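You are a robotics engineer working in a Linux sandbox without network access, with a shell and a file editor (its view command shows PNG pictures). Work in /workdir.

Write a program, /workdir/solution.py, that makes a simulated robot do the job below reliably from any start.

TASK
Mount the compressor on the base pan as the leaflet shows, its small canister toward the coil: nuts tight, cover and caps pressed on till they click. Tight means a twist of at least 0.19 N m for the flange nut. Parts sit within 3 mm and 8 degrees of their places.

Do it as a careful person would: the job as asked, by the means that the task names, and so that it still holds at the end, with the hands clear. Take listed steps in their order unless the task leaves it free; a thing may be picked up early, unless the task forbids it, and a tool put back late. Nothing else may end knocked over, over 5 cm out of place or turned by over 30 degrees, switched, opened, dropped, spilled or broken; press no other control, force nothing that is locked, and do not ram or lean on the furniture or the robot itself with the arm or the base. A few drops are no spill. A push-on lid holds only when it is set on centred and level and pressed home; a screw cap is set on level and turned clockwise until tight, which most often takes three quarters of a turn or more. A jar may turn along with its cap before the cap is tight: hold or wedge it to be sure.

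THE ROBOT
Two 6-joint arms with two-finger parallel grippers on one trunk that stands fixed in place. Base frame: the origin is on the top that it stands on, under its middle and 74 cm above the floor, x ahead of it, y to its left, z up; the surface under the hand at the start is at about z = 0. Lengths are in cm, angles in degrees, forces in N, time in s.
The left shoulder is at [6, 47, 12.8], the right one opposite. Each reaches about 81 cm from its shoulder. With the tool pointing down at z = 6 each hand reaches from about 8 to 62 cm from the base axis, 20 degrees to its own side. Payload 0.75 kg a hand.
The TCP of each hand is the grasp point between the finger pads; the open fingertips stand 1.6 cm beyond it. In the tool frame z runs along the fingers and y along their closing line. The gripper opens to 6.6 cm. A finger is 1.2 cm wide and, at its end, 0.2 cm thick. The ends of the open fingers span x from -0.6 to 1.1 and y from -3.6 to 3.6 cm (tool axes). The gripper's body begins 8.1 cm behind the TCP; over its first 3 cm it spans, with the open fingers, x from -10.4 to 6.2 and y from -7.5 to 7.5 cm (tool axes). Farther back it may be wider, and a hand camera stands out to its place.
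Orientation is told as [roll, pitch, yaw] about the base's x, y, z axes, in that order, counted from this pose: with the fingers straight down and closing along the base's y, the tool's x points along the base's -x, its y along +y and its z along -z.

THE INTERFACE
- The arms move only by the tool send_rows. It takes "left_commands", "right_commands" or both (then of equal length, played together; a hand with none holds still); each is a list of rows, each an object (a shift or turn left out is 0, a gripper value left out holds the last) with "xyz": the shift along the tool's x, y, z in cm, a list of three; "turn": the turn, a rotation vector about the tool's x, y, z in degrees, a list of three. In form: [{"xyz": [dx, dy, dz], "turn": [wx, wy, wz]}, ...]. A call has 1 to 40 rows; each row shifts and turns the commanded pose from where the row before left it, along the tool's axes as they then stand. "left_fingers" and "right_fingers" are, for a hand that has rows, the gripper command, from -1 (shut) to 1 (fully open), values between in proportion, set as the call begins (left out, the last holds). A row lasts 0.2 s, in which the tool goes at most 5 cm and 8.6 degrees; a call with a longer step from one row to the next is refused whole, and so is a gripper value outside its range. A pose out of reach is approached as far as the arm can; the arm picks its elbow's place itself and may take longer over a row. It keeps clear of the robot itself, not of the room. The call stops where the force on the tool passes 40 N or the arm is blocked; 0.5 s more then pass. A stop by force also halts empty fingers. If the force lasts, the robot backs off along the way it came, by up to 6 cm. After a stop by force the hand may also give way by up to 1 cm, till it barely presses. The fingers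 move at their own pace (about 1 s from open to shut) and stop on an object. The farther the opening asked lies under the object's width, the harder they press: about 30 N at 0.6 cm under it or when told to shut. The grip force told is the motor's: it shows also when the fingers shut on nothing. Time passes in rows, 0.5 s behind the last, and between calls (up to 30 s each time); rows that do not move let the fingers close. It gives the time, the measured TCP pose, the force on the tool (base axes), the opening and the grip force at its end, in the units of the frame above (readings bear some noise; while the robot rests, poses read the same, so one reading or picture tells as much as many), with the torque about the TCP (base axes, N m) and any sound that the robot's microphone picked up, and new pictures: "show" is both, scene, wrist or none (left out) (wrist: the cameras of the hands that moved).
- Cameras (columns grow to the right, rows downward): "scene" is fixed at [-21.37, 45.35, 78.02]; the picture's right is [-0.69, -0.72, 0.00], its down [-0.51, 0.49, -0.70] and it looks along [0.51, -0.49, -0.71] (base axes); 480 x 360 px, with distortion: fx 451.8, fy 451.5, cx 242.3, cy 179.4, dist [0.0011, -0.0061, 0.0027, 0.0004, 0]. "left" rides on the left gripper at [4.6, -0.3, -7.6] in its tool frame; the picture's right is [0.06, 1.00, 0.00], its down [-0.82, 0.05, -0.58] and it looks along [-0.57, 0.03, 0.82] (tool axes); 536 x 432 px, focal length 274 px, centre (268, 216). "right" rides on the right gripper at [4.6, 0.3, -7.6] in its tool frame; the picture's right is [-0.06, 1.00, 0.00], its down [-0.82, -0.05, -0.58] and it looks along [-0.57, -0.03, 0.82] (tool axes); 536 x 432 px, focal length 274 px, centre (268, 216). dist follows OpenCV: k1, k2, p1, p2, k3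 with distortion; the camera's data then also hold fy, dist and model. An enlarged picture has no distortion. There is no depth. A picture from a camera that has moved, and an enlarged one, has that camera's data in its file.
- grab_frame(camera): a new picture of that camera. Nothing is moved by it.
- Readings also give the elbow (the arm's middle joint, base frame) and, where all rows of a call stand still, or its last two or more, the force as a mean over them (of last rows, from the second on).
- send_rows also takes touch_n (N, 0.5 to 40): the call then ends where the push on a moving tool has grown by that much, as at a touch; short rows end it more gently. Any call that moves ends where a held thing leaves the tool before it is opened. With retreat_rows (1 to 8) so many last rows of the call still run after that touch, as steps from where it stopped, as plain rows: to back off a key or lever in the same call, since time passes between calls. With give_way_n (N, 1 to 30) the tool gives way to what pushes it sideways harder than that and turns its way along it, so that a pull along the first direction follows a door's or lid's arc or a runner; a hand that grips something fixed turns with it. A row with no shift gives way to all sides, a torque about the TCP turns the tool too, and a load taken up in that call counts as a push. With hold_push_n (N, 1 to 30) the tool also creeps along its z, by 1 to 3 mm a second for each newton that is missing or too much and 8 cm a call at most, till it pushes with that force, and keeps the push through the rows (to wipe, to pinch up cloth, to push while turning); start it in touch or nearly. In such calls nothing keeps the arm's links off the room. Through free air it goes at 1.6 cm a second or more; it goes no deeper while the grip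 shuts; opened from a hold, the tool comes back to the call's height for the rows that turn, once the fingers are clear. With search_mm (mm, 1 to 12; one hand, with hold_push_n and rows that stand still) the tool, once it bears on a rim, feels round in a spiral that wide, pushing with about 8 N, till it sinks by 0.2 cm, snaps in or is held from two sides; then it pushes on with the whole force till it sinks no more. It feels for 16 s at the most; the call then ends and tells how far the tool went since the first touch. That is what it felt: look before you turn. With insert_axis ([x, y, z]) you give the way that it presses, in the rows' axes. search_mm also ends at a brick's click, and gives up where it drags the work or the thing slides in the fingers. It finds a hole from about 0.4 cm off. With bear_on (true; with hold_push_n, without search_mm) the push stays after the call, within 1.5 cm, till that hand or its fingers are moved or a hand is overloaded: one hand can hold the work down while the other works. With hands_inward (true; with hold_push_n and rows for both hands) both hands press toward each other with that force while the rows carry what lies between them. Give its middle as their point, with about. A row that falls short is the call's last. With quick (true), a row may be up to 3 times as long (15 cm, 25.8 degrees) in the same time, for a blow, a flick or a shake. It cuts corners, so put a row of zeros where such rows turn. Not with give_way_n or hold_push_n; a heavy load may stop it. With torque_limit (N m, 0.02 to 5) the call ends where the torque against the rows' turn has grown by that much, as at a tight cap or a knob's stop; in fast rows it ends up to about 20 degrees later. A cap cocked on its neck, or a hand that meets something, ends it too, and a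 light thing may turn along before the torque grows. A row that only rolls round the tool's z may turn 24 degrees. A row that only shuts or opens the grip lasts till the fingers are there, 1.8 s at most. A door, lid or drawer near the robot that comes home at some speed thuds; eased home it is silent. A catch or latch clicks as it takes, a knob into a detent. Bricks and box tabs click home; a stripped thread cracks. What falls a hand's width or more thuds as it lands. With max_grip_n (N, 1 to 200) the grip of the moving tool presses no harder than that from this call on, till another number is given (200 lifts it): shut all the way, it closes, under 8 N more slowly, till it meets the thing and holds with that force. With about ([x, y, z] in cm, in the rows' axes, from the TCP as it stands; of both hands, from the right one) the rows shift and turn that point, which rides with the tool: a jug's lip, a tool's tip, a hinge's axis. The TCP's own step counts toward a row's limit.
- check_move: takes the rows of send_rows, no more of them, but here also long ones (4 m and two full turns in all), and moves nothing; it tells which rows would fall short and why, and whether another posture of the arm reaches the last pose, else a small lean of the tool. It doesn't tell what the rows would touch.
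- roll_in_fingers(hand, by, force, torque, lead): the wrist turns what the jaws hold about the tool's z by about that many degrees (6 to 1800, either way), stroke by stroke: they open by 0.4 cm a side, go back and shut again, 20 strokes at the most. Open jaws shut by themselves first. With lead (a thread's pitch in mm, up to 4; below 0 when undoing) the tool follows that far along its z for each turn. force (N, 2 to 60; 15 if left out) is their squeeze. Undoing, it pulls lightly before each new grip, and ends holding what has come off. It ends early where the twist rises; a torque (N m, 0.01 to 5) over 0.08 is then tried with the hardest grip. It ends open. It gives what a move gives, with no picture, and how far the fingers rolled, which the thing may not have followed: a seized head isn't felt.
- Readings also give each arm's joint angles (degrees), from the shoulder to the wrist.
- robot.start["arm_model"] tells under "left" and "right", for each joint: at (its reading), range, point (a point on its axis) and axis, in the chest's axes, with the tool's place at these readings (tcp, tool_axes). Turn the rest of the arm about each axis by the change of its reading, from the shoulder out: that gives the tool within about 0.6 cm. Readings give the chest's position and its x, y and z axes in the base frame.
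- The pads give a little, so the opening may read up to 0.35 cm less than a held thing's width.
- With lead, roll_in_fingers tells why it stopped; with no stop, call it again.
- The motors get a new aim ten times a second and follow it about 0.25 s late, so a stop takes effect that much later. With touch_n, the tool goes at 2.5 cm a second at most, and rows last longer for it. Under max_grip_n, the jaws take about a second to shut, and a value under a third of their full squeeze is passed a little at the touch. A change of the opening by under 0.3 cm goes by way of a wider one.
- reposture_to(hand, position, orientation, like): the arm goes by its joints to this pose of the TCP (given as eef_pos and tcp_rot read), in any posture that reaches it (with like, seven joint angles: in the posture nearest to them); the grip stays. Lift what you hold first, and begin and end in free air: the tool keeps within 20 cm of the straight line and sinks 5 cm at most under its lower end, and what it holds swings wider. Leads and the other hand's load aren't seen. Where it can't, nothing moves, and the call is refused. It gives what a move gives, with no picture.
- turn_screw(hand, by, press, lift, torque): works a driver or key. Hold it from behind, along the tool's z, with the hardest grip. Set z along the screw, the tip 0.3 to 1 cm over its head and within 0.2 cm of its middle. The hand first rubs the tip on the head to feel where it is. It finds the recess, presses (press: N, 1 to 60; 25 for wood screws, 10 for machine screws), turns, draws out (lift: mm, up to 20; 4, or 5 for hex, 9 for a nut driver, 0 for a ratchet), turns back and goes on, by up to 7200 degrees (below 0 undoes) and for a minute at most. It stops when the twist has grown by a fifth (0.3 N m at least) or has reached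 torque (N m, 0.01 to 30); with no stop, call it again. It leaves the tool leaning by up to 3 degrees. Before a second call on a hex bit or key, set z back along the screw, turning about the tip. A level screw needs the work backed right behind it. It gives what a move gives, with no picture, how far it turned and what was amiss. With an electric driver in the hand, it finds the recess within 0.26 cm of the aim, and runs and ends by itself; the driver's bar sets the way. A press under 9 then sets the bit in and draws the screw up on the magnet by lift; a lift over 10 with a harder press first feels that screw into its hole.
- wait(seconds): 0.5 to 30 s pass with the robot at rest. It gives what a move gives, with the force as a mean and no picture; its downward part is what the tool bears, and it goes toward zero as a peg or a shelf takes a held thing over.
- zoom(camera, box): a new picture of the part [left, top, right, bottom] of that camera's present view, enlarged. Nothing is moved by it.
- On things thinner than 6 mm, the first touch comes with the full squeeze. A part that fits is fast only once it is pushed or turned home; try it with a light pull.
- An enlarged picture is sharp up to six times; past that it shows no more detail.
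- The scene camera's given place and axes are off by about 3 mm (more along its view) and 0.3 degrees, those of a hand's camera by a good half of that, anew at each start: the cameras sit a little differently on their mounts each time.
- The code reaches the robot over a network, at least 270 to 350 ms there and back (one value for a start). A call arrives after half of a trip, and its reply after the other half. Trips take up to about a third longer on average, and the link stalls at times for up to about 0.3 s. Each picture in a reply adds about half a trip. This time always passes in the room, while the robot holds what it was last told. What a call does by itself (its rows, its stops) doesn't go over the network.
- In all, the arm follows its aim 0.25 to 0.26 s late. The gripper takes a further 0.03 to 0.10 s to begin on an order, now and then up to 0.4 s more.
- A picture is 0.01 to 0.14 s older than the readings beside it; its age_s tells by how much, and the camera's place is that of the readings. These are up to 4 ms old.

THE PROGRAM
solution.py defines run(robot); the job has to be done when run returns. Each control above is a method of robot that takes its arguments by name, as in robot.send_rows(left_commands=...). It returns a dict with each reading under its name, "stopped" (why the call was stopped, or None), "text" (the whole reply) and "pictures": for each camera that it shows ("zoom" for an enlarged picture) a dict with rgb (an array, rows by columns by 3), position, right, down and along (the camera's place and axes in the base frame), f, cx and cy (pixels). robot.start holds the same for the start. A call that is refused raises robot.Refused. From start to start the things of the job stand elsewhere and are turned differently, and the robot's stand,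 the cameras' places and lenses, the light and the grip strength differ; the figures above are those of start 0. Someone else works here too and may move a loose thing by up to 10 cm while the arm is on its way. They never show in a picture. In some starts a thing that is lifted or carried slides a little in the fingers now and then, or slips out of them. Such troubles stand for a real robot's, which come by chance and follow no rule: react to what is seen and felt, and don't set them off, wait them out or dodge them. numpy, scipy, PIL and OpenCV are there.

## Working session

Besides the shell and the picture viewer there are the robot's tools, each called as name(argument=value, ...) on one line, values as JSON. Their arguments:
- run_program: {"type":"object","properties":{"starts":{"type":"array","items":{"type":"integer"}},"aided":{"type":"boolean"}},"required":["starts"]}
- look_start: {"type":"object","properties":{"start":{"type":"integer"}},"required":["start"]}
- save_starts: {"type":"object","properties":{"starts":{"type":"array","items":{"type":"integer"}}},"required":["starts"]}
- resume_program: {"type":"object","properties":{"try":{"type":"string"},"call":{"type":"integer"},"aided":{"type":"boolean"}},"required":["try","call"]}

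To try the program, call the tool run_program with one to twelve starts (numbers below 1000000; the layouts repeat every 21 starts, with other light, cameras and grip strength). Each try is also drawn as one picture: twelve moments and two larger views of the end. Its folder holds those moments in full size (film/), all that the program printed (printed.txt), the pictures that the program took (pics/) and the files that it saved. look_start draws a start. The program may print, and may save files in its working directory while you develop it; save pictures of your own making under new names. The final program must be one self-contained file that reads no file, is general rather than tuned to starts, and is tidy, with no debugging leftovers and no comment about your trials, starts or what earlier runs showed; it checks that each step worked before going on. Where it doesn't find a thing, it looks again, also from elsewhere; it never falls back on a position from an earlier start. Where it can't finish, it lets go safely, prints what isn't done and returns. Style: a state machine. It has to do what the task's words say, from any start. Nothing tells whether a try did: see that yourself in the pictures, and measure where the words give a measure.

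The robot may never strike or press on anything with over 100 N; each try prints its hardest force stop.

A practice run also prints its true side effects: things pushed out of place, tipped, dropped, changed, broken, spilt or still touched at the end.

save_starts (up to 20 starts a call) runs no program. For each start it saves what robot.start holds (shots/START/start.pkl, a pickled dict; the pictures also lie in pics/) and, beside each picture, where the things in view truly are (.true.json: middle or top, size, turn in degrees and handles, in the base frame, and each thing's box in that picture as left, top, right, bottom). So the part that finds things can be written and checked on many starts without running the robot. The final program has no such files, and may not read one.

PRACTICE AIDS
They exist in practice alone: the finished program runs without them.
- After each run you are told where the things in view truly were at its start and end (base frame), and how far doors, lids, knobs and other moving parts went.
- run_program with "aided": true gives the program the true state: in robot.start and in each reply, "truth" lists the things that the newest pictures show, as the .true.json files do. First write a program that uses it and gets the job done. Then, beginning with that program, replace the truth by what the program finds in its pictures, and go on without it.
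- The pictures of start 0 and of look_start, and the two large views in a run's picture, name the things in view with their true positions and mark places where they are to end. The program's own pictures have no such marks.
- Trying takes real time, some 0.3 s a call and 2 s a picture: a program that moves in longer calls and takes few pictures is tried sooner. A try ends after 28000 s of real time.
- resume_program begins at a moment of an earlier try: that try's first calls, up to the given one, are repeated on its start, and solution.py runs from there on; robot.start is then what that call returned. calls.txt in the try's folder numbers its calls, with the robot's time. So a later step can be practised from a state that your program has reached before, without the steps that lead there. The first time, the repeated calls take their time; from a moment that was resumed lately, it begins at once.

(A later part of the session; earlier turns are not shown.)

View /workdir/tmp/m.png

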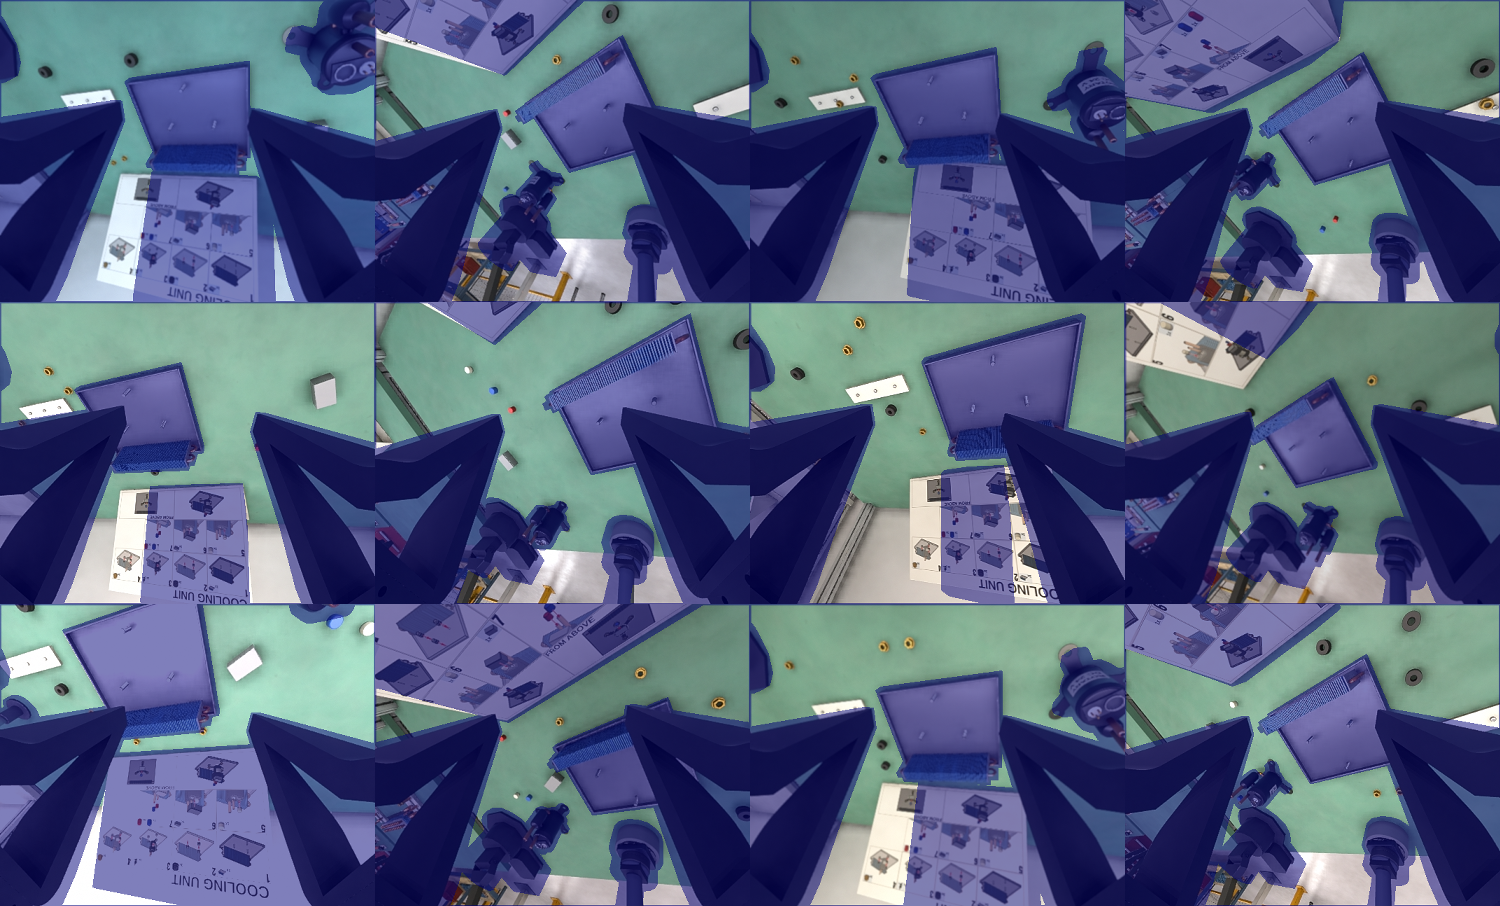

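```bash
cd /workdir && ls && wc -l src/*.py && cat src/a_geometry.py src/b_fit.py
```

```text
exp
old
pics
runs
shots
solution.py
src
start0
tmp
tools
  155 src/a_geometry.py
  213 src/b_fit.py
  104 src/c_models.py
  152 src/d_arm.py
   80 src/e_estimate.py
  223 src/f_scene.py
  927 total
"""Mounts a compressor on its base pan with two soft-jointed arms.

Lengths are in cm and angles in degrees, unless a name says otherwise. A pose is a 4 x 4 matrix.
The arms' readings are off by millimetres and degrees, so the program calibrates both arms from
its own pictures and measures each part and each seat from close by before it acts on them.
"""
import copy
import itertools
from dataclasses import dataclass, field

import cv2
import numpy as np
from scipy import ndimage
from scipy.linalg import block_diag
from scipy.spatial import ConvexHull

HANDS = ("left", "right")
UP = np.array([0.0, 0.0, 1.0])


# ---------------------------------------------------------------- poses

def rotation(vector):
    return cv2.Rodrigues(np.radians(np.asarray(vector, float)))[0]


def rotation_vector(matrix):
    skew = np.array([matrix[2, 1] - matrix[1, 2], matrix[0, 2] - matrix[2, 0], matrix[1, 0] - matrix[0, 1]]) / 2
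    sine, cosine = np.linalg.norm(skew), (np.trace(matrix[:3, :3]) - 1) / 2
    if cosine < -0.9:
        return np.degrees(cv2.Rodrigues(np.array(matrix[:3, :3]))[0].ravel())
    return skew * np.degrees(np.arctan2(sine, cosine) / max(sine, 1e-15))


def frame(place=(0, 0, 0), axes=np.eye(3)):
    pose = np.eye(4)
    pose[:3, :3], pose[:3, 3] = axes[:3, :3], place
    return pose


def shift(x=0.0, y=0.0, z=0.0):
    return frame((x, y, z))


def turn(x=0.0, y=0.0, z=0.0):
    return frame(axes=rotation((x, y, z)))


def inverse(pose):
    return frame(-pose[:3, 3] @ pose[:3, :3], pose[:3, :3].T)


def apply(pose, points):
    return np.asarray(points, float) @ pose[:3, :3].T + pose[:3, 3]


def small_pose(step):
    """The pose for a step of three shifts and a rotation vector."""
    return frame(step[:3], rotation(step[3:]))


def step_of(pose):
    return np.r_[pose[:3, 3], rotation_vector(pose)]


def nudge(pose, step):
    """A pose shifted along, and turned in its place about, the axes that it is given in."""
    return frame(pose[:3, 3] + step[:3], rotation(step[3:]) @ pose[:3, :3])


def gap(start, end):
    """The nudge that leads from one pose to another."""
    return np.r_[end[:3, 3] - start[:3, 3], rotation_vector(end[:3, :3] @ start[:3, :3].T)]


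def twice(pose):
    """The matrix that carries a step from a pose's axes into those that the pose is given in."""
    return np.kron(np.eye(2), pose[:3, :3])


def wrap(angle, period=360.0):
    return (angle + period / 2) % period - period / 2


def bearing(vector):
    return np.degrees(np.arctan2(vector[1], vector[0]))


def yaw_of(pose):
    return bearing(pose[:3, 0])


def tilt_of(pose):
    return np.degrees(np.arccos(np.clip(pose[2, 2], -1, 1)))


def upright(place, yaw=0.0):
    return frame(place, rotation((0, 0, yaw)))


def apart(a, b):
    """The distance between two places as seen from above."""
    return float(np.hypot(a[0] - b[0], a[1] - b[1]))


def camera_of(picture):
    left, _, right = np.linalg.svd(np.array([picture["right"], picture["down"], picture["along"]]).T)
    return frame(picture["position"], left @ right)


def circle(radius, z=0.0, x=0.0, y=0.0, count=20):
    angles = np.arange(count) * 2 * np.pi / count
    return np.c_[x + radius * np.cos(angles), y + radius * np.sin(angles), np.full(count, z)]


def rectangle(x0, x1, y0, y1, z):
    return np.array([[x0, y0, z], [x1, y0, z], [x1, y1, z], [x0, y1, z]], float)


def cylinder(radius, z0, z1, x=0.0, y=0.0, count=16):
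    return np.r_[circle(radius, z0, x, y, count), circle(radius, z1, x, y, count)]


def box(x0, x1, y0, y1, z0, z1):
    return np.r_[rectangle(x0, x1, y0, y1, z0), rectangle(x0, x1, y0, y1, z1)]


class Solid:
    """A convex body, given by its corners."""

    def __init__(self, corners):
        hull = ConvexHull(corners)
        self.corners, self.planes = hull.points[hull.vertices], np.unique(hull.equations.round(6), axis=0)
        self.middle = self.corners.mean(axis=0)
        self.radius = np.linalg.norm(self.corners - self.middle, axis=1).max()

    def at(self, pose):
        moved, normals = copy.copy(self), self.planes[:, :3] @ pose[:3, :3].T
        moved.corners, moved.middle = apply(pose, self.corners), apply(pose, self.middle)
        moved.planes = np.c_[normals, self.planes[:, 3] - normals @ pose[:3, 3]]
        return moved

    def distance(self, points):
        """A lower bound of each point's distance; it is below zero inside."""
        return (points @ self.planes[:, :3].T + self.planes[:, 3]).max(axis=-1)

    def hides(self, points, eye, margin=-0.02):
        start = points @ self.planes[:, :3].T + self.planes[:, 3] - margin
        slope = (eye - points) @ self.planes[:, :3].T
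        crossing = -start / np.where(slope == 0, 1e-12, slope)
        enter = np.where(slope < 0, crossing, 0).max(axis=1)
        leave = np.where(slope >= 0, crossing, 1).min(axis=1)
        return enter < leave


# ---------------------------------------------------------------- fitting shapes to pictures

class Shape:
    """The edges by which a thing shows in a picture, and the solids that it is made of."""

    def __init__(self, spacing=0.1):
        self.spacing = spacing
        self.points, self.tangents = np.zeros((0, 3)), np.zeros((0, 3))
        self.barrels, self.solids = [], []

    def add(self, points, tangents):
        self.points, self.tangents = np.r_[self.points, points], np.r_[self.tangents, tangents]
        return self

    def ring(self, radius, z, x=0.0, y=0.0):
        count = max(16, int(2 * np.pi * radius / self.spacing))
        return self.add(circle(radius, z, x, y, count), np.cross(UP, circle(1.0, count=count)))

    def line(self, start, end):
        start, way = np.array(start, float), np.subtract(end, start)
        length = np.linalg.norm(way)
        count = max(3, int(length / self.spacing))
        return self.add(start + np.outer((np.arange(count) + 1) / (count + 1), way), np.tile(way / length, (count, 1)))

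    def loop(self, corners):
        for start, end in zip(corners, np.roll(corners, 1, axis=0)):
            self.line(start, end)
        return self

    def barrel(self, radius, z0, z1, x=0.0, y=0.0):
        """An upright cylinder that shows by its two sides."""
        self.barrels.append((radius, z0, z1, x, y))
        return self.solid(cylinder(radius, z0, z1, x, y))

    def solid(self, corners):
        self.solids.append(Solid(corners))
        return self

    def edges(self, eye):
        """The points and tangents of the edges that are seen from a place."""
        points, tangents = [self.points], [self.tangents]
        for radius, z0, z1, x, y in self.barrels:
            heights = np.linspace(z0, z1, max(3, int((z1 - z0) / self.spacing / 2)) + 2)[1:-1]
            distance = apart(eye, (x, y))
            for side in (-1, 1) if distance > radius + 0.12 * abs(eye[2] - z1) else ():
                angle = np.arctan2(eye[1] - y, eye[0] - x) + side * np.arccos(radius / distance)
                points.append([x + radius * np.cos(angle), y + radius * np.sin(angle), 0] + np.outer(heights, UP))
                tangents.append(np.tile(UP, (len(heights), 1)))
        points, tangents = np.concatenate(points), np.concatenate(tangents)
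        seen = np.ones(len(points), bool)
        for solid in self.solids:
            seen &= ~solid.hides(points, eye)
        return points[seen], tangents[seen]


class View:
    """A picture of a hand's camera, with what is known to stand in front of things in it."""

    def __init__(self, picture, arm):
        self.rgb = np.asarray(picture["rgb"], np.float32)
        self.smooth = cv2.GaussianBlur(self.rgb, (0, 0), 0.8)
        self.f, self.centre = picture["f"], np.array([picture["cx"], picture["cy"]]) - 0.5
        self.arm, self.joints, self.load = arm, arm.joints_in(picture), arm.load
        self.clear = np.zeros(self.rgb.shape[:2], np.uint8)
        self.clear[2:-2, 2:-2] = 1
        self.blockers = []

    @property
    def camera(self):
        return self.arm.true_frames(self.joints, self.load)[-1] @ self.arm.mount

    def project(self, points):
        return self.centre + self.f * points[..., :2] / np.maximum(points[..., 2:], 0.3)

    def on_level(self, pixels, z):
        """Where the rays of some pixels come down to a height."""
        flat, camera = (np.asarray(pixels, float) - self.centre) / self.f, self.camera
        rays = np.concatenate([flat, np.ones_like(flat[..., :1])], axis=-1) @ camera[:3, :3].T
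        return camera[:3, 3] + rays * (z - camera[2, 3]) / np.minimum(rays[..., 2:], -1e-3)

    def hide(self, corners):
        """Masks a convex body, given by its corners in the camera's frame."""
        ahead, behind = corners[corners[:, 2] > 0.5], corners[corners[:, 2] <= 0.5][:, None]
        if len(ahead):
            cut = ahead + (behind - ahead) * (0.5 - ahead[:, 2:]) / (behind - ahead)[..., 2:]
            pixels = self.project(np.r_[ahead, cut.reshape(-1, 3)])
            cv2.fillConvexPoly(self.clear, cv2.convexHull(pixels.round().astype(np.int32)), 0)

    @staticmethod
    def at(image, pixels):
        index = np.rint(pixels).astype(int)
        return image[index[..., 1].clip(0, image.shape[0] - 1), index[..., 0].clip(0, image.shape[1] - 1)]

    def trace(self, shape, pose):
        """A shape's edges at a pose in the camera's frame: points, pixels and normals."""
        points, tangents = shape.edges(inverse(pose)[:3, 3])
        points, tangents = apply(pose, points), tangents @ pose[:3, :3].T
        seen = points[:, 2] > 1
        for solid in self.blockers:
            seen &= ~solid.hides(points, np.zeros(3), 0.06)
        pixels = self.project(points[seen])
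        along = self.project(points[seen] + 0.01 * tangents[seen]) - pixels
        return points[seen], pixels, along[:, ::-1] * (1, -1) / (np.linalg.norm(along, axis=1, keepdims=True) + 1e-12)

    def edge_maps(self, cell):
        """How much each pixel looks like an edge, for each of twelve directions."""
        blur = max(0.8, cell / 2)
        image = cv2.GaussianBlur(self.rgb, (0, 0), blur)
        gx, gy = (cv2.Sobel(image, cv2.CV_32F, *axis) * (blur + 0.5) / 8 for axis in ((1, 0), (0, 1)))
        xx, xy, yy = ((a * b).sum(axis=2) for a, b in ((gx, gx), (gx, gy), (gy, gy)))
        maps = []
        for angle in np.arange(12) * np.pi / 12:
            c, s = np.float32(np.cos(angle)), np.float32(np.sin(angle))
            share = (c * c * xx + 2 * c * s * xy + s * s * yy) / (xx + yy + 1e-3)
            maps.append(np.where(self.clear, share ** 4 * (xx + yy) / (xx + yy + 60), np.float32(0.25)))
        return np.array(maps)

    def variants(self, shape, pose, steps, cell):
        """Those of some nudges of a pose that differ in more than their place in the picture."""
        marks = shape.points[::1 + len(shape.points) // 20]
        ray, poses, looks = apply(pose, marks).mean(axis=0), [], np.full((1, len(marks), 2), np.inf)
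        for step in steps:
            variant = nudge(pose, step)
            middle = apply(variant, marks).mean(axis=0)
            variant = frame(ray * (middle @ ray) / (ray @ ray) - middle) @ variant
            look = self.project(apply(variant, marks))
            if np.square(looks - look).mean(axis=(1, 2)).min() > cell ** 2:
                poses, looks = poses + [variant], np.r_[looks, [look]]
        return poses

    def search(self, shape, guesses, covariance, keep):
        """Slides variants of each guess across the picture; gives the best matches, each with its guess."""
        steps = np.random.default_rng(0).multivariate_normal(np.zeros(6), 1.5 * covariance, 20 + 400 // len(guesses))
        steps[0] = 0
        scatter = self.project(np.array([apply(nudge(guesses[0], step), shape.points.mean(axis=0)) for step in steps]))
        span = np.clip(2.5 * scatter.std(axis=0).max(), 3, 150)
        cell = max(1.0, span / 18)
        ticks = np.arange(-np.ceil(span / cell), np.ceil(span / cell) + 1) * cell
        offsets = np.stack(np.meshgrid(ticks, ticks), axis=-1).reshape(-1, 2)
        maps, found = self.edge_maps(cell), []
        for guess in guesses:
            for pose in self.variants(shape, guess, steps, cell):
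                points, pixels, normals = self.trace(shape, pose)
                if len(points) < 8:
                    continue
                some = slice(None, None, 1 + len(points) // 150)
                layer = np.rint(np.arctan2(normals[some, 1], normals[some, 0]) * 12 / np.pi).astype(int) % 12
                index = np.rint(pixels[some] + offsets[:, None]).astype(int)
                scores = maps[layer, index[..., 1].clip(0, maps.shape[1] - 1), index[..., 0].clip(0, maps.shape[2] - 1)]
                scores = scores.mean(axis=1) - 0.03 * (offsets ** 2).sum(axis=1) / span ** 2
                found.append((scores.max(), shift(*offsets[scores.argmax()] * points[:, 2].mean() / self.f) @ pose, guess))
        return [match[1:] for match in sorted(found, key=lambda match: -match[0])[:keep]]

    def nearest_edges(self, pixels, normals, reach):
        """How far along its normal each pixel lies from an edge, and how clear that edge is."""
        steps = np.arange(-reach - 2, reach + 3)
        along = normals[:, ::-1] * (1, -1)
        profile = 0
        for side in (-1.5, 0, 1.5):
            grid = (pixels + side * along)[:, None] + steps[:, None] * normals[:, None]
            profile = profile + cv2.remap(self.smooth, grid.astype(np.float32), None, cv2.INTER_LINEAR,
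                                          borderMode=cv2.BORDER_REPLICATE) / 3
        slope = np.linalg.norm(profile[:, 2:] - profile[:, :-2], axis=2) / 2
        before, here, after = slope[:, :-2], slope[:, 1:-1], slope[:, 2:]
        merit = (here >= before) * (here > after) * np.sqrt(here) * np.exp(-(steps[2:-2] / reach) ** 2)
        best = np.arange(len(pixels)), merit.argmax(axis=1)
        bend = np.minimum(before[best] - 2 * here[best] + after[best], -1e-6)
        offsets = steps[2:-2][best[1]] + np.clip((before[best] - after[best]) / (2 * bend), -0.5, 0.5)
        return offsets, (merit[best] > 0) * here[best] ** 2 / (here[best] ** 2 + 9)

    def refine(self, shape, pose, guess, covariance):
        """Draws a pose onto the picture's edges, while its covariance holds it to the guess."""
        firmness = np.linalg.inv(covariance)
        scale = self.f / max(apply(pose, shape.points.mean(axis=0))[2], 3)
        noise = max(0.5, 0.009 * scale)
        for width in (10, 7, 5, 4, 3, 3, 3):
            points, pixels, normals = self.trace(shape, pose)
            shown = self.at(self.clear, pixels) > 0
            if shown.sum() < 8:
                return Fit(self, pose, guess)
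            points, pixels, normals = points[shown], pixels[shown], normals[shown]
            offsets, clarity = self.nearest_edges(pixels, normals, int(np.ceil(width * noise)))
            pull = np.c_[normals, -(normals * points[:, :2]).sum(axis=1) / points[:, 2]] * self.f / points[:, 2:]
            slopes = np.c_[pull, np.radians(np.cross(points - pose[:3, 3], pull))]
            worth = min(1.0, 30 / len(points), shape.spacing * scale / 3) / noise ** 2
            strain, step = firmness @ gap(pose, guess), np.zeros(6)
            for _ in range(5):
                weights = worth * clarity / (1 + ((offsets - slopes @ step) / (0.35 * width * noise)) ** 2) ** 2
                normal, right = slopes.T @ (weights[:, None] * slopes), slopes.T @ (weights * offsets)
                step = np.linalg.solve(normal + firmness, right + strain)
            pose = nudge(pose, step)
        quality = np.mean(clarity * (np.abs(offsets - slopes @ step) < 2 * noise))
        whole = len(shape.edges(inverse(pose)[:3, 3])[0])
        return Fit(self, pose, guess, quality, len(points) / max(whole, len(points)), normal, right - normal @ step)

    def fit(self, shape, guesses, covariance, keep=4):
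        """The best fit of a shape near any of some poses in the camera's frame."""
        fits = [self.refine(shape, pose, guess, covariance) for pose, guess in self.search(shape, guesses, covariance, keep)]
        return max(fits, key=lambda fit: fit.quality * np.sqrt(fit.shown), default=Fit(self, guesses[0], guesses[0]))


@dataclass
class Fit:
    """A shape's pose in a camera's frame, with the normal equations that the edges give for it."""
    view: View
    pose: np.ndarray
    guess: np.ndarray
    quality: float = 0.0
    shown: float = 0.0
    normal: np.ndarray = None
    right: np.ndarray = None
```

```bash
cd /workdir && cat src/c_models.py src/d_arm.py
```

```text
# ---------------------------------------------------------------- the things of the job

FEET = [apply(turn(z=angle), (5.8, 0, 0)) for angle in (60, 180, 300)]
STUDS = [foot + (-2, 0, 0) for foot in FEET]
PAN_FLOOR, STUD_TOP, FOOT_THICKNESS, PIPE_TOP = 0.3, 3.2, 0.26, 12.8
SHELL_PIPE, CANISTER_PIPE = 1.93, 4.66
FINGERTIP = 1.65
PINCH = np.array([0.25, 0.0, FINGERTIP - 0.45])


def pan_shape():
    shape = Shape(0.25).loop(rectangle(-10, 10, -12, 12, 0)).loop(rectangle(-10, 10, -12, 12, 1.4))
    shape.loop(rectangle(-9.71, 9.71, -11.71, 11.71, 1.4)).solid(box(-10, 10, -12, 12, 0, PAN_FLOOR))
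    for wall in ((-10, -9.71, -12, 12), (9.71, 10, -12, 12), (-10, 10, -12, -11.71), (-10, 10, 11.71, 12)):
        shape.solid(box(*wall, 0, 1.4))
    shape.loop(rectangle(7, 9.5, -9.7, 9.7, 7.55)).line((7, -9.7, 0.57), (7, 9.7, 0.57))
    shape.solid(box(7, 9.5, -9.7, 9.7, 0.57, 7.55)).solid(box(7.9, 8.6, -11.2, 11.2, 1, 7))
    for x, y, _ in STUDS:
        shape.barrel(0.395, PAN_FLOOR, 3.0, x, y)
    return shape


def studs_shape(studs):
    shape = Shape(0.05)
    for x, y, _ in studs:
        shape.ring(0.305, STUD_TOP, x, y).ring(0.395, 3.0, x, y).barrel(0.395, PAN_FLOOR, 3.0, x, y)
    return shape


def compressor_shape():
    shape = Shape(0.1).ring(2.83, FOOT_THICKNESS).barrel(2.71, 0.5, 7.4).barrel(2.77, 7.7, 8.87).ring(2.77, 8.87)
    for x, y, _ in FEET:
        leg = turn(z=bearing((x, y)))
        shape.ring(0.5, FOOT_THICKNESS, x, y).ring(1.28, FOOT_THICKNESS, x, y)
        shape.solid(apply(leg, box(0, 4.95, -0.85, 0.85, 0, FOOT_THICKNESS + 0.05)))
        for side in (-0.9, 0.9):
            shape.line(*apply(leg, [(2.9, side, FOOT_THICKNESS), (4.7, side, FOOT_THICKNESS)]))
    shape.loop(rectangle(-1.71, 0.5, -2.05, 2.05, 9.77)).solid(box(-1.71, 0.5, -2.05, 2.05, 8.9, 9.77))
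    shape.ring(0.97, 10.09, -0.6, 0.9).ring(0.69, 10.0, -0.6, -1.15).solid(cylinder(0.4, 10.3, 10.9, -0.6, -1.15, 6))
    for x, radius in ((SHELL_PIPE, 0.39), (CANISTER_PIPE, 0.485)):
        shape.ring(radius - 0.15, PIPE_TOP, x).barrel(radius, 9.4, PIPE_TOP - 0.15, x)
    return shape.barrel(1.36, 4, 8.3, CANISTER_PIPE)


def drum_shape(radius, top_radius, foot, shoulder, height):
    return Shape(0.05).ring(radius, foot).barrel(radius, foot, shoulder).ring(radius, shoulder).ring(top_radius, height)


def nut_shape():
    shape = Shape(0.05).ring(0.874, 0.15).loop(circle(0.74, 0.94, count=6)).ring(0.45, 1.0)
    return shape.solid(cylinder(0.74, 0, 0.94, count=6)).solid(cylinder(0.874, 0, 0.15))


def cover_shape():
    bottom, top = rectangle(-1.48, 1.48, -2.42, 2.42, 0), rectangle(-1.48, 1.48, -2.42, 2.42, 2.34)
    shape = Shape(0.1).loop(bottom).loop(top).solid(np.r_[bottom, top])
    for start, end in zip(bottom, top):
        shape.line(start, end)
    return shape


def fingers_shape(width):
    shape = Shape(0.05)
    for side in (-1, 1):
        def place(x, y, z):
            return x, side * (width / 2 + 0.02 + y), z

        shape.line(place(-0.226, 0, FINGERTIP), place(0.729, 0, FINGERTIP))
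        shape.line(place(-0.226, 0, FINGERTIP), place(-1.274, 0.269, -1.5))
        shape.line(place(0.729, 0.33, FINGERTIP), place(1.285, 1.4, -1))
    return shape


def finger_corners(width):
    """The corners of the convex pieces of both fingers, in the tool's frame."""
    tip, knuckle = rectangle(-0.25, 0.76, 0, 0.36, FINGERTIP), rectangle(-1.85, 1.8, 0.3, 2.3, -3)
    root, slide = rectangle(-2.9, 2.7, 0.55, 2.7, -4.7), rectangle(-2.9, 2.7, 0.55, 2.7, -7)
    return [piece * (1, side, 1) + (0, side * width / 2, 0)
            for piece in (np.r_[tip, knuckle], np.r_[knuckle, root, slide]) for side in (-1, 1)]


@dataclass(eq=False)
class Kind:
    """A kind of part. Its frame has its origin under its middle."""
    name: str
    shape: Shape
    colour: str
    width: float
    height: float
    hold: float
    period: float = 0.0
    load: float = 0.0


GROMMET = Kind("grommet", drum_shape(1.187, 1.12, 0.1, 1.52, 1.6).ring(0.51, 1.6), "dark", 2.37, 1.6, 0.9)
NUT = Kind("flange nut", nut_shape(), "brass", 1.3, 1.0, 0.8, 60)
PROTECTOR = Kind("overload protector", drum_shape(0.734, 0.66, 0.02, 1.27, 1.4), "pale", 1.47, 1.4, 1.05)
BLUE_CAP = Kind("blue cap", drum_shape(0.81, 0.71, 0, 1.39, 1.49), "blue", 1.62, 1.5, 0.95)
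RED_CAP = Kind("red cap", drum_shape(0.71, 0.61, 0, 1.39, 1.49), "red", 1.42, 1.5, 0.95)
COVER = Kind("terminal cover", cover_shape(), "pale", 4.85, 2.4, 1.5, 180)
COMPRESSOR = Kind("compressor", compressor_shape(), "dark", 5.45, PIPE_TOP, 7.0, 360, 1.0)
PAN = Kind("base pan", pan_shape(), "pale", 24, 7.8, 0, 360)


# ---------------------------------------------------------------- the arms

SHOULDERS = {"left": np.array([6.0, 47.0, 12.76]), "right": np.array([6.0, -47.0, 12.76])}
LINKS = ((0, 0, 0), (0, 0, 0), (6, 0, 30), (0, 0, 30), (0, 0, 0), (0, 0, 0))
JOINT_AXES = (2, 1, 1, 2, 1, 2)
HAND_LENGTH = 19.94
JOINT_RANGE = np.array([[-170, -100, 26, -120, 12, -171], [170, 68, 172, 120, 124, 171]])
# What may be amiss with an arm: its joints' zeros, its stand, its hand, its sag and its sag under a load.
ERROR_SPREAD = np.r_[1.2, 0.6, 0.6, 3.5, 2.5, 3.5, 0.7, 0.7, 0.4, 0.15, 0.15, 0.01,
                     0.06, 0.06, 0.1, 0.2, 0.2, 0.01, 0.2, 0.2, 0.3, 0.3, 0.3, 0.5]


def joint_frames(joints):
    """The frames of the six joints and of the tool, counted from the shoulder."""
    frames = [np.eye(4)]
    for link, axis, angle in zip(LINKS, JOINT_AXES, joints):
        frames.append(frames[-1] @ frame(link, rotation(np.eye(3)[axis] * angle)))
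    return frames[1:] + [frames[-1] @ shift(z=HAND_LENGTH)]


def joints_at(tool):
    """The joint angles for a tool pose counted from the shoulder; beyond reach the arm points to it."""
    wrist = tool[:3, 3] - HAND_LENGTH * tool[:3, 2]
    upper, lower, crank = np.linalg.norm(LINKS[2]), LINKS[3][2], np.arctan2(LINKS[2][0], LINKS[2][2])
    bend = np.arccos(np.clip((wrist @ wrist - upper ** 2 - lower ** 2) / (2 * upper * lower), -1, 0.985))
    stoop = np.arctan2(np.hypot(*wrist[:2]), wrist[2]) - np.arctan2(lower * np.sin(bend), upper + lower * np.cos(bend))
    hand = (rotation((0, 0, bearing(wrist))) @ rotation((0, np.degrees(stoop + bend), 0))).T @ tool[:3, :3]
    return np.degrees([np.arctan2(wrist[1], wrist[0]), stoop - crank, bend + crank, np.arctan2(hand[1, 2], hand[0, 2]),
                       np.arccos(np.clip(hand[2, 2], -1, 1)), np.arctan2(hand[2, 1], -hand[2, 0])])


def play_at(joints):
    """How far each joint's command must lead before friction lets the joint move."""
    return np.array([0.33, 0.05 + 0.0142 * np.hypot(*joint_frames(joints)[-1][:2, 3]), 0.52, 0.1, 0.16, 0.32])


def rows_through(poses):
    """Rows that lead from the first pose through the others, in the figures that the robot keeps."""
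    rows, reached = [], poses[0]
    for pose in poses[1:]:
        step = step_of(inverse(reached) @ pose)
        rows.append({"xyz": step[:3].round(2).tolist(), "turn": step[3:].round(1).tolist()})
        reached = reached @ small_pose(rows[-1]["xyz"] + rows[-1]["turn"])
    return rows


class Arm:
    """One arm: its readings, its errors as far as they are known, and the slack that friction leaves."""

    def __init__(self, robot, hand):
        self.robot, self.hand, self.shoulder = robot, hand, SHOULDERS[hand]
        self.errors = np.zeros(len(ERROR_SPREAD))
        self.slack = np.zeros(6)
        self.load, self.held = 0.0, None
        self.read(robot.start)
        self.read_mount()

    def read(self, reply):
        roll, pitch, yaw = reply[f"{self.hand}_tcp_rot"]
        place = np.array(reply[f"{self.hand}_eef_pos"]) - self.shoulder
        self.joints = joints_at(upright(place, yaw) @ turn(y=pitch) @ turn(x=roll) @ turn(y=180))
        self.width, self.reply = reply[f"{self.hand}_gripper_width"], reply

    def read_mount(self):
        """Takes the camera's place on the hand, as the robot tells it, from the last reply."""
        self.picture = self.reply["pictures"][self.hand]
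        self.told_mount = inverse(frame(self.shoulder) @ joint_frames(self.joints)[-1]) @ camera_of(self.picture)
        self.mount = self.told_mount

    def held_solids(self):
        return self.held.kind.shape.solids if self.held else []

    def joints_in(self, picture):
        return joints_at(frame(-self.shoulder) @ camera_of(picture) @ inverse(self.told_mount))

    @staticmethod
    def bending(joints, load):
        """How far each joint gives way for a unit of each of the six errors of sag."""
        levers = np.sin(np.radians(np.cumsum(joints[[1, 2, 4]]) + (11, 0, 0)))
        own, borne = np.cumsum((levers * (1, 0.5, 0.15))[::-1])[::-1], np.cumsum(levers[::-1])[::-1] * load
        bending = np.zeros((6, 6))
        bending[[1, 2, 4]] = np.c_[np.diag(own), np.diag(borne)]
        return bending

    def true_frames(self, joints, load):
        stand = frame(self.shoulder) @ small_pose(self.errors[6:12])
        frames = joint_frames(joints + self.errors[:6] + self.bending(joints, load) @ self.errors[18:])
        return [stand @ pose for pose in frames[:-1] + [frames[-1] @ small_pose(self.errors[12:18])]]

    def slopes(self, joints, load, point):
        """How each error nudges a frame at a point that rides with the hand."""
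        frames = self.true_frames(joints, load)

        def about(pose):
            axes = pose[:3, :3]
            return np.block([[axes, np.radians(np.cross(axes.T, point - pose[:3, 3]).T)], [np.zeros((3, 3)), axes]])

        by_joint = np.array([about(pose)[:, 3 + axis] for pose, axis in zip(frames, JOINT_AXES)]).T
        return np.c_[by_joint, about(frame(self.shoulder)), about(frames[-1]), by_joint @ self.bending(joints, load)]

    @property
    def tool(self):
        return self.true_frames(self.joints, self.load)[-1]

    def joints_for(self, tool):
        """The readings at which the tool truly has a pose."""
        stand = frame(self.shoulder) @ small_pose(self.errors[6:12])
        joints = joints_at(inverse(stand) @ tool @ inverse(small_pose(self.errors[12:18]))) - self.errors[:6]
        return joints - self.bending(joints, self.load) @ self.errors[18:]

    def line(self, start, end):
        """The joint angles along a straight line."""
        step = step_of(inverse(start) @ end)
        count = 1 + int(max(np.linalg.norm(step[:3]) / 1.5, np.linalg.norm(step[3:]) / 7))
        return [self.joints_for(start @ small_pose(step * share)) for share in np.linspace(0, 1, count + 1)[1:]]

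    def send(self, poses, **options):
        """Leads the command through poses, of which the first is its present one; tells whether all rows ran."""
        rows = rows_through(poses)
        for first in range(0, len(rows), 40):
            self.read(self.robot.send_rows(**{f"{self.hand}_commands": rows[first:first + 40]}, **options))
            if self.reply["stopped"] or "out of reach" in self.reply["text"]:
                self.slack = np.zeros(6)
                return False
        play = play_at(self.joints)
        self.slack = np.clip(joints_at(poses[-1]) - self.joints, -play, play)
        return True

    def follow(self, path, pace=3.0, **options):
        """Goes through joint angles at so many cm a row."""
        commands, lead, play = [self.joints + self.slack], self.slack, play_at(path[-1])
        for before, after in zip([self.joints] + path, path):
            lead = np.clip(lead + after - before, -play, play)
            step = step_of(inverse(joint_frames(commands[-1])[-1]) @ joint_frames(after + lead)[-1])
            count = 1 + int(max(np.linalg.norm(step[:3]) / pace, np.linalg.norm(step[3:]) / 8.2))
            commands += list(np.linspace(commands[-1], after + lead, count + 1)[1:])
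        return self.send([joint_frames(command)[-1] for command in commands], **options)

    def glide(self, way, pace=0.5, **options):
        """Shifts the tool without turning it, with the further shift that takes up the joints' play."""
        start, command = joint_frames(self.joints)[-1][:3, 3], joint_frames(self.joints + self.slack)[-1]
        count = 1 + int(np.linalg.norm(way) / pace)
        poses, joints, play = [command], self.joints, play_at(self.joints)
        for goal in np.linspace(start, start + way, count + 1)[1:]:
            for _ in range(12):
                aim = joints_at(command)
                reached = np.clip(joints, aim - play, aim + play)
                command = frame(0.8 * (goal - joint_frames(reached)[-1][:3, 3])) @ command
            poses, joints = poses + [command], reached
        return self.send(poses, **options)
```

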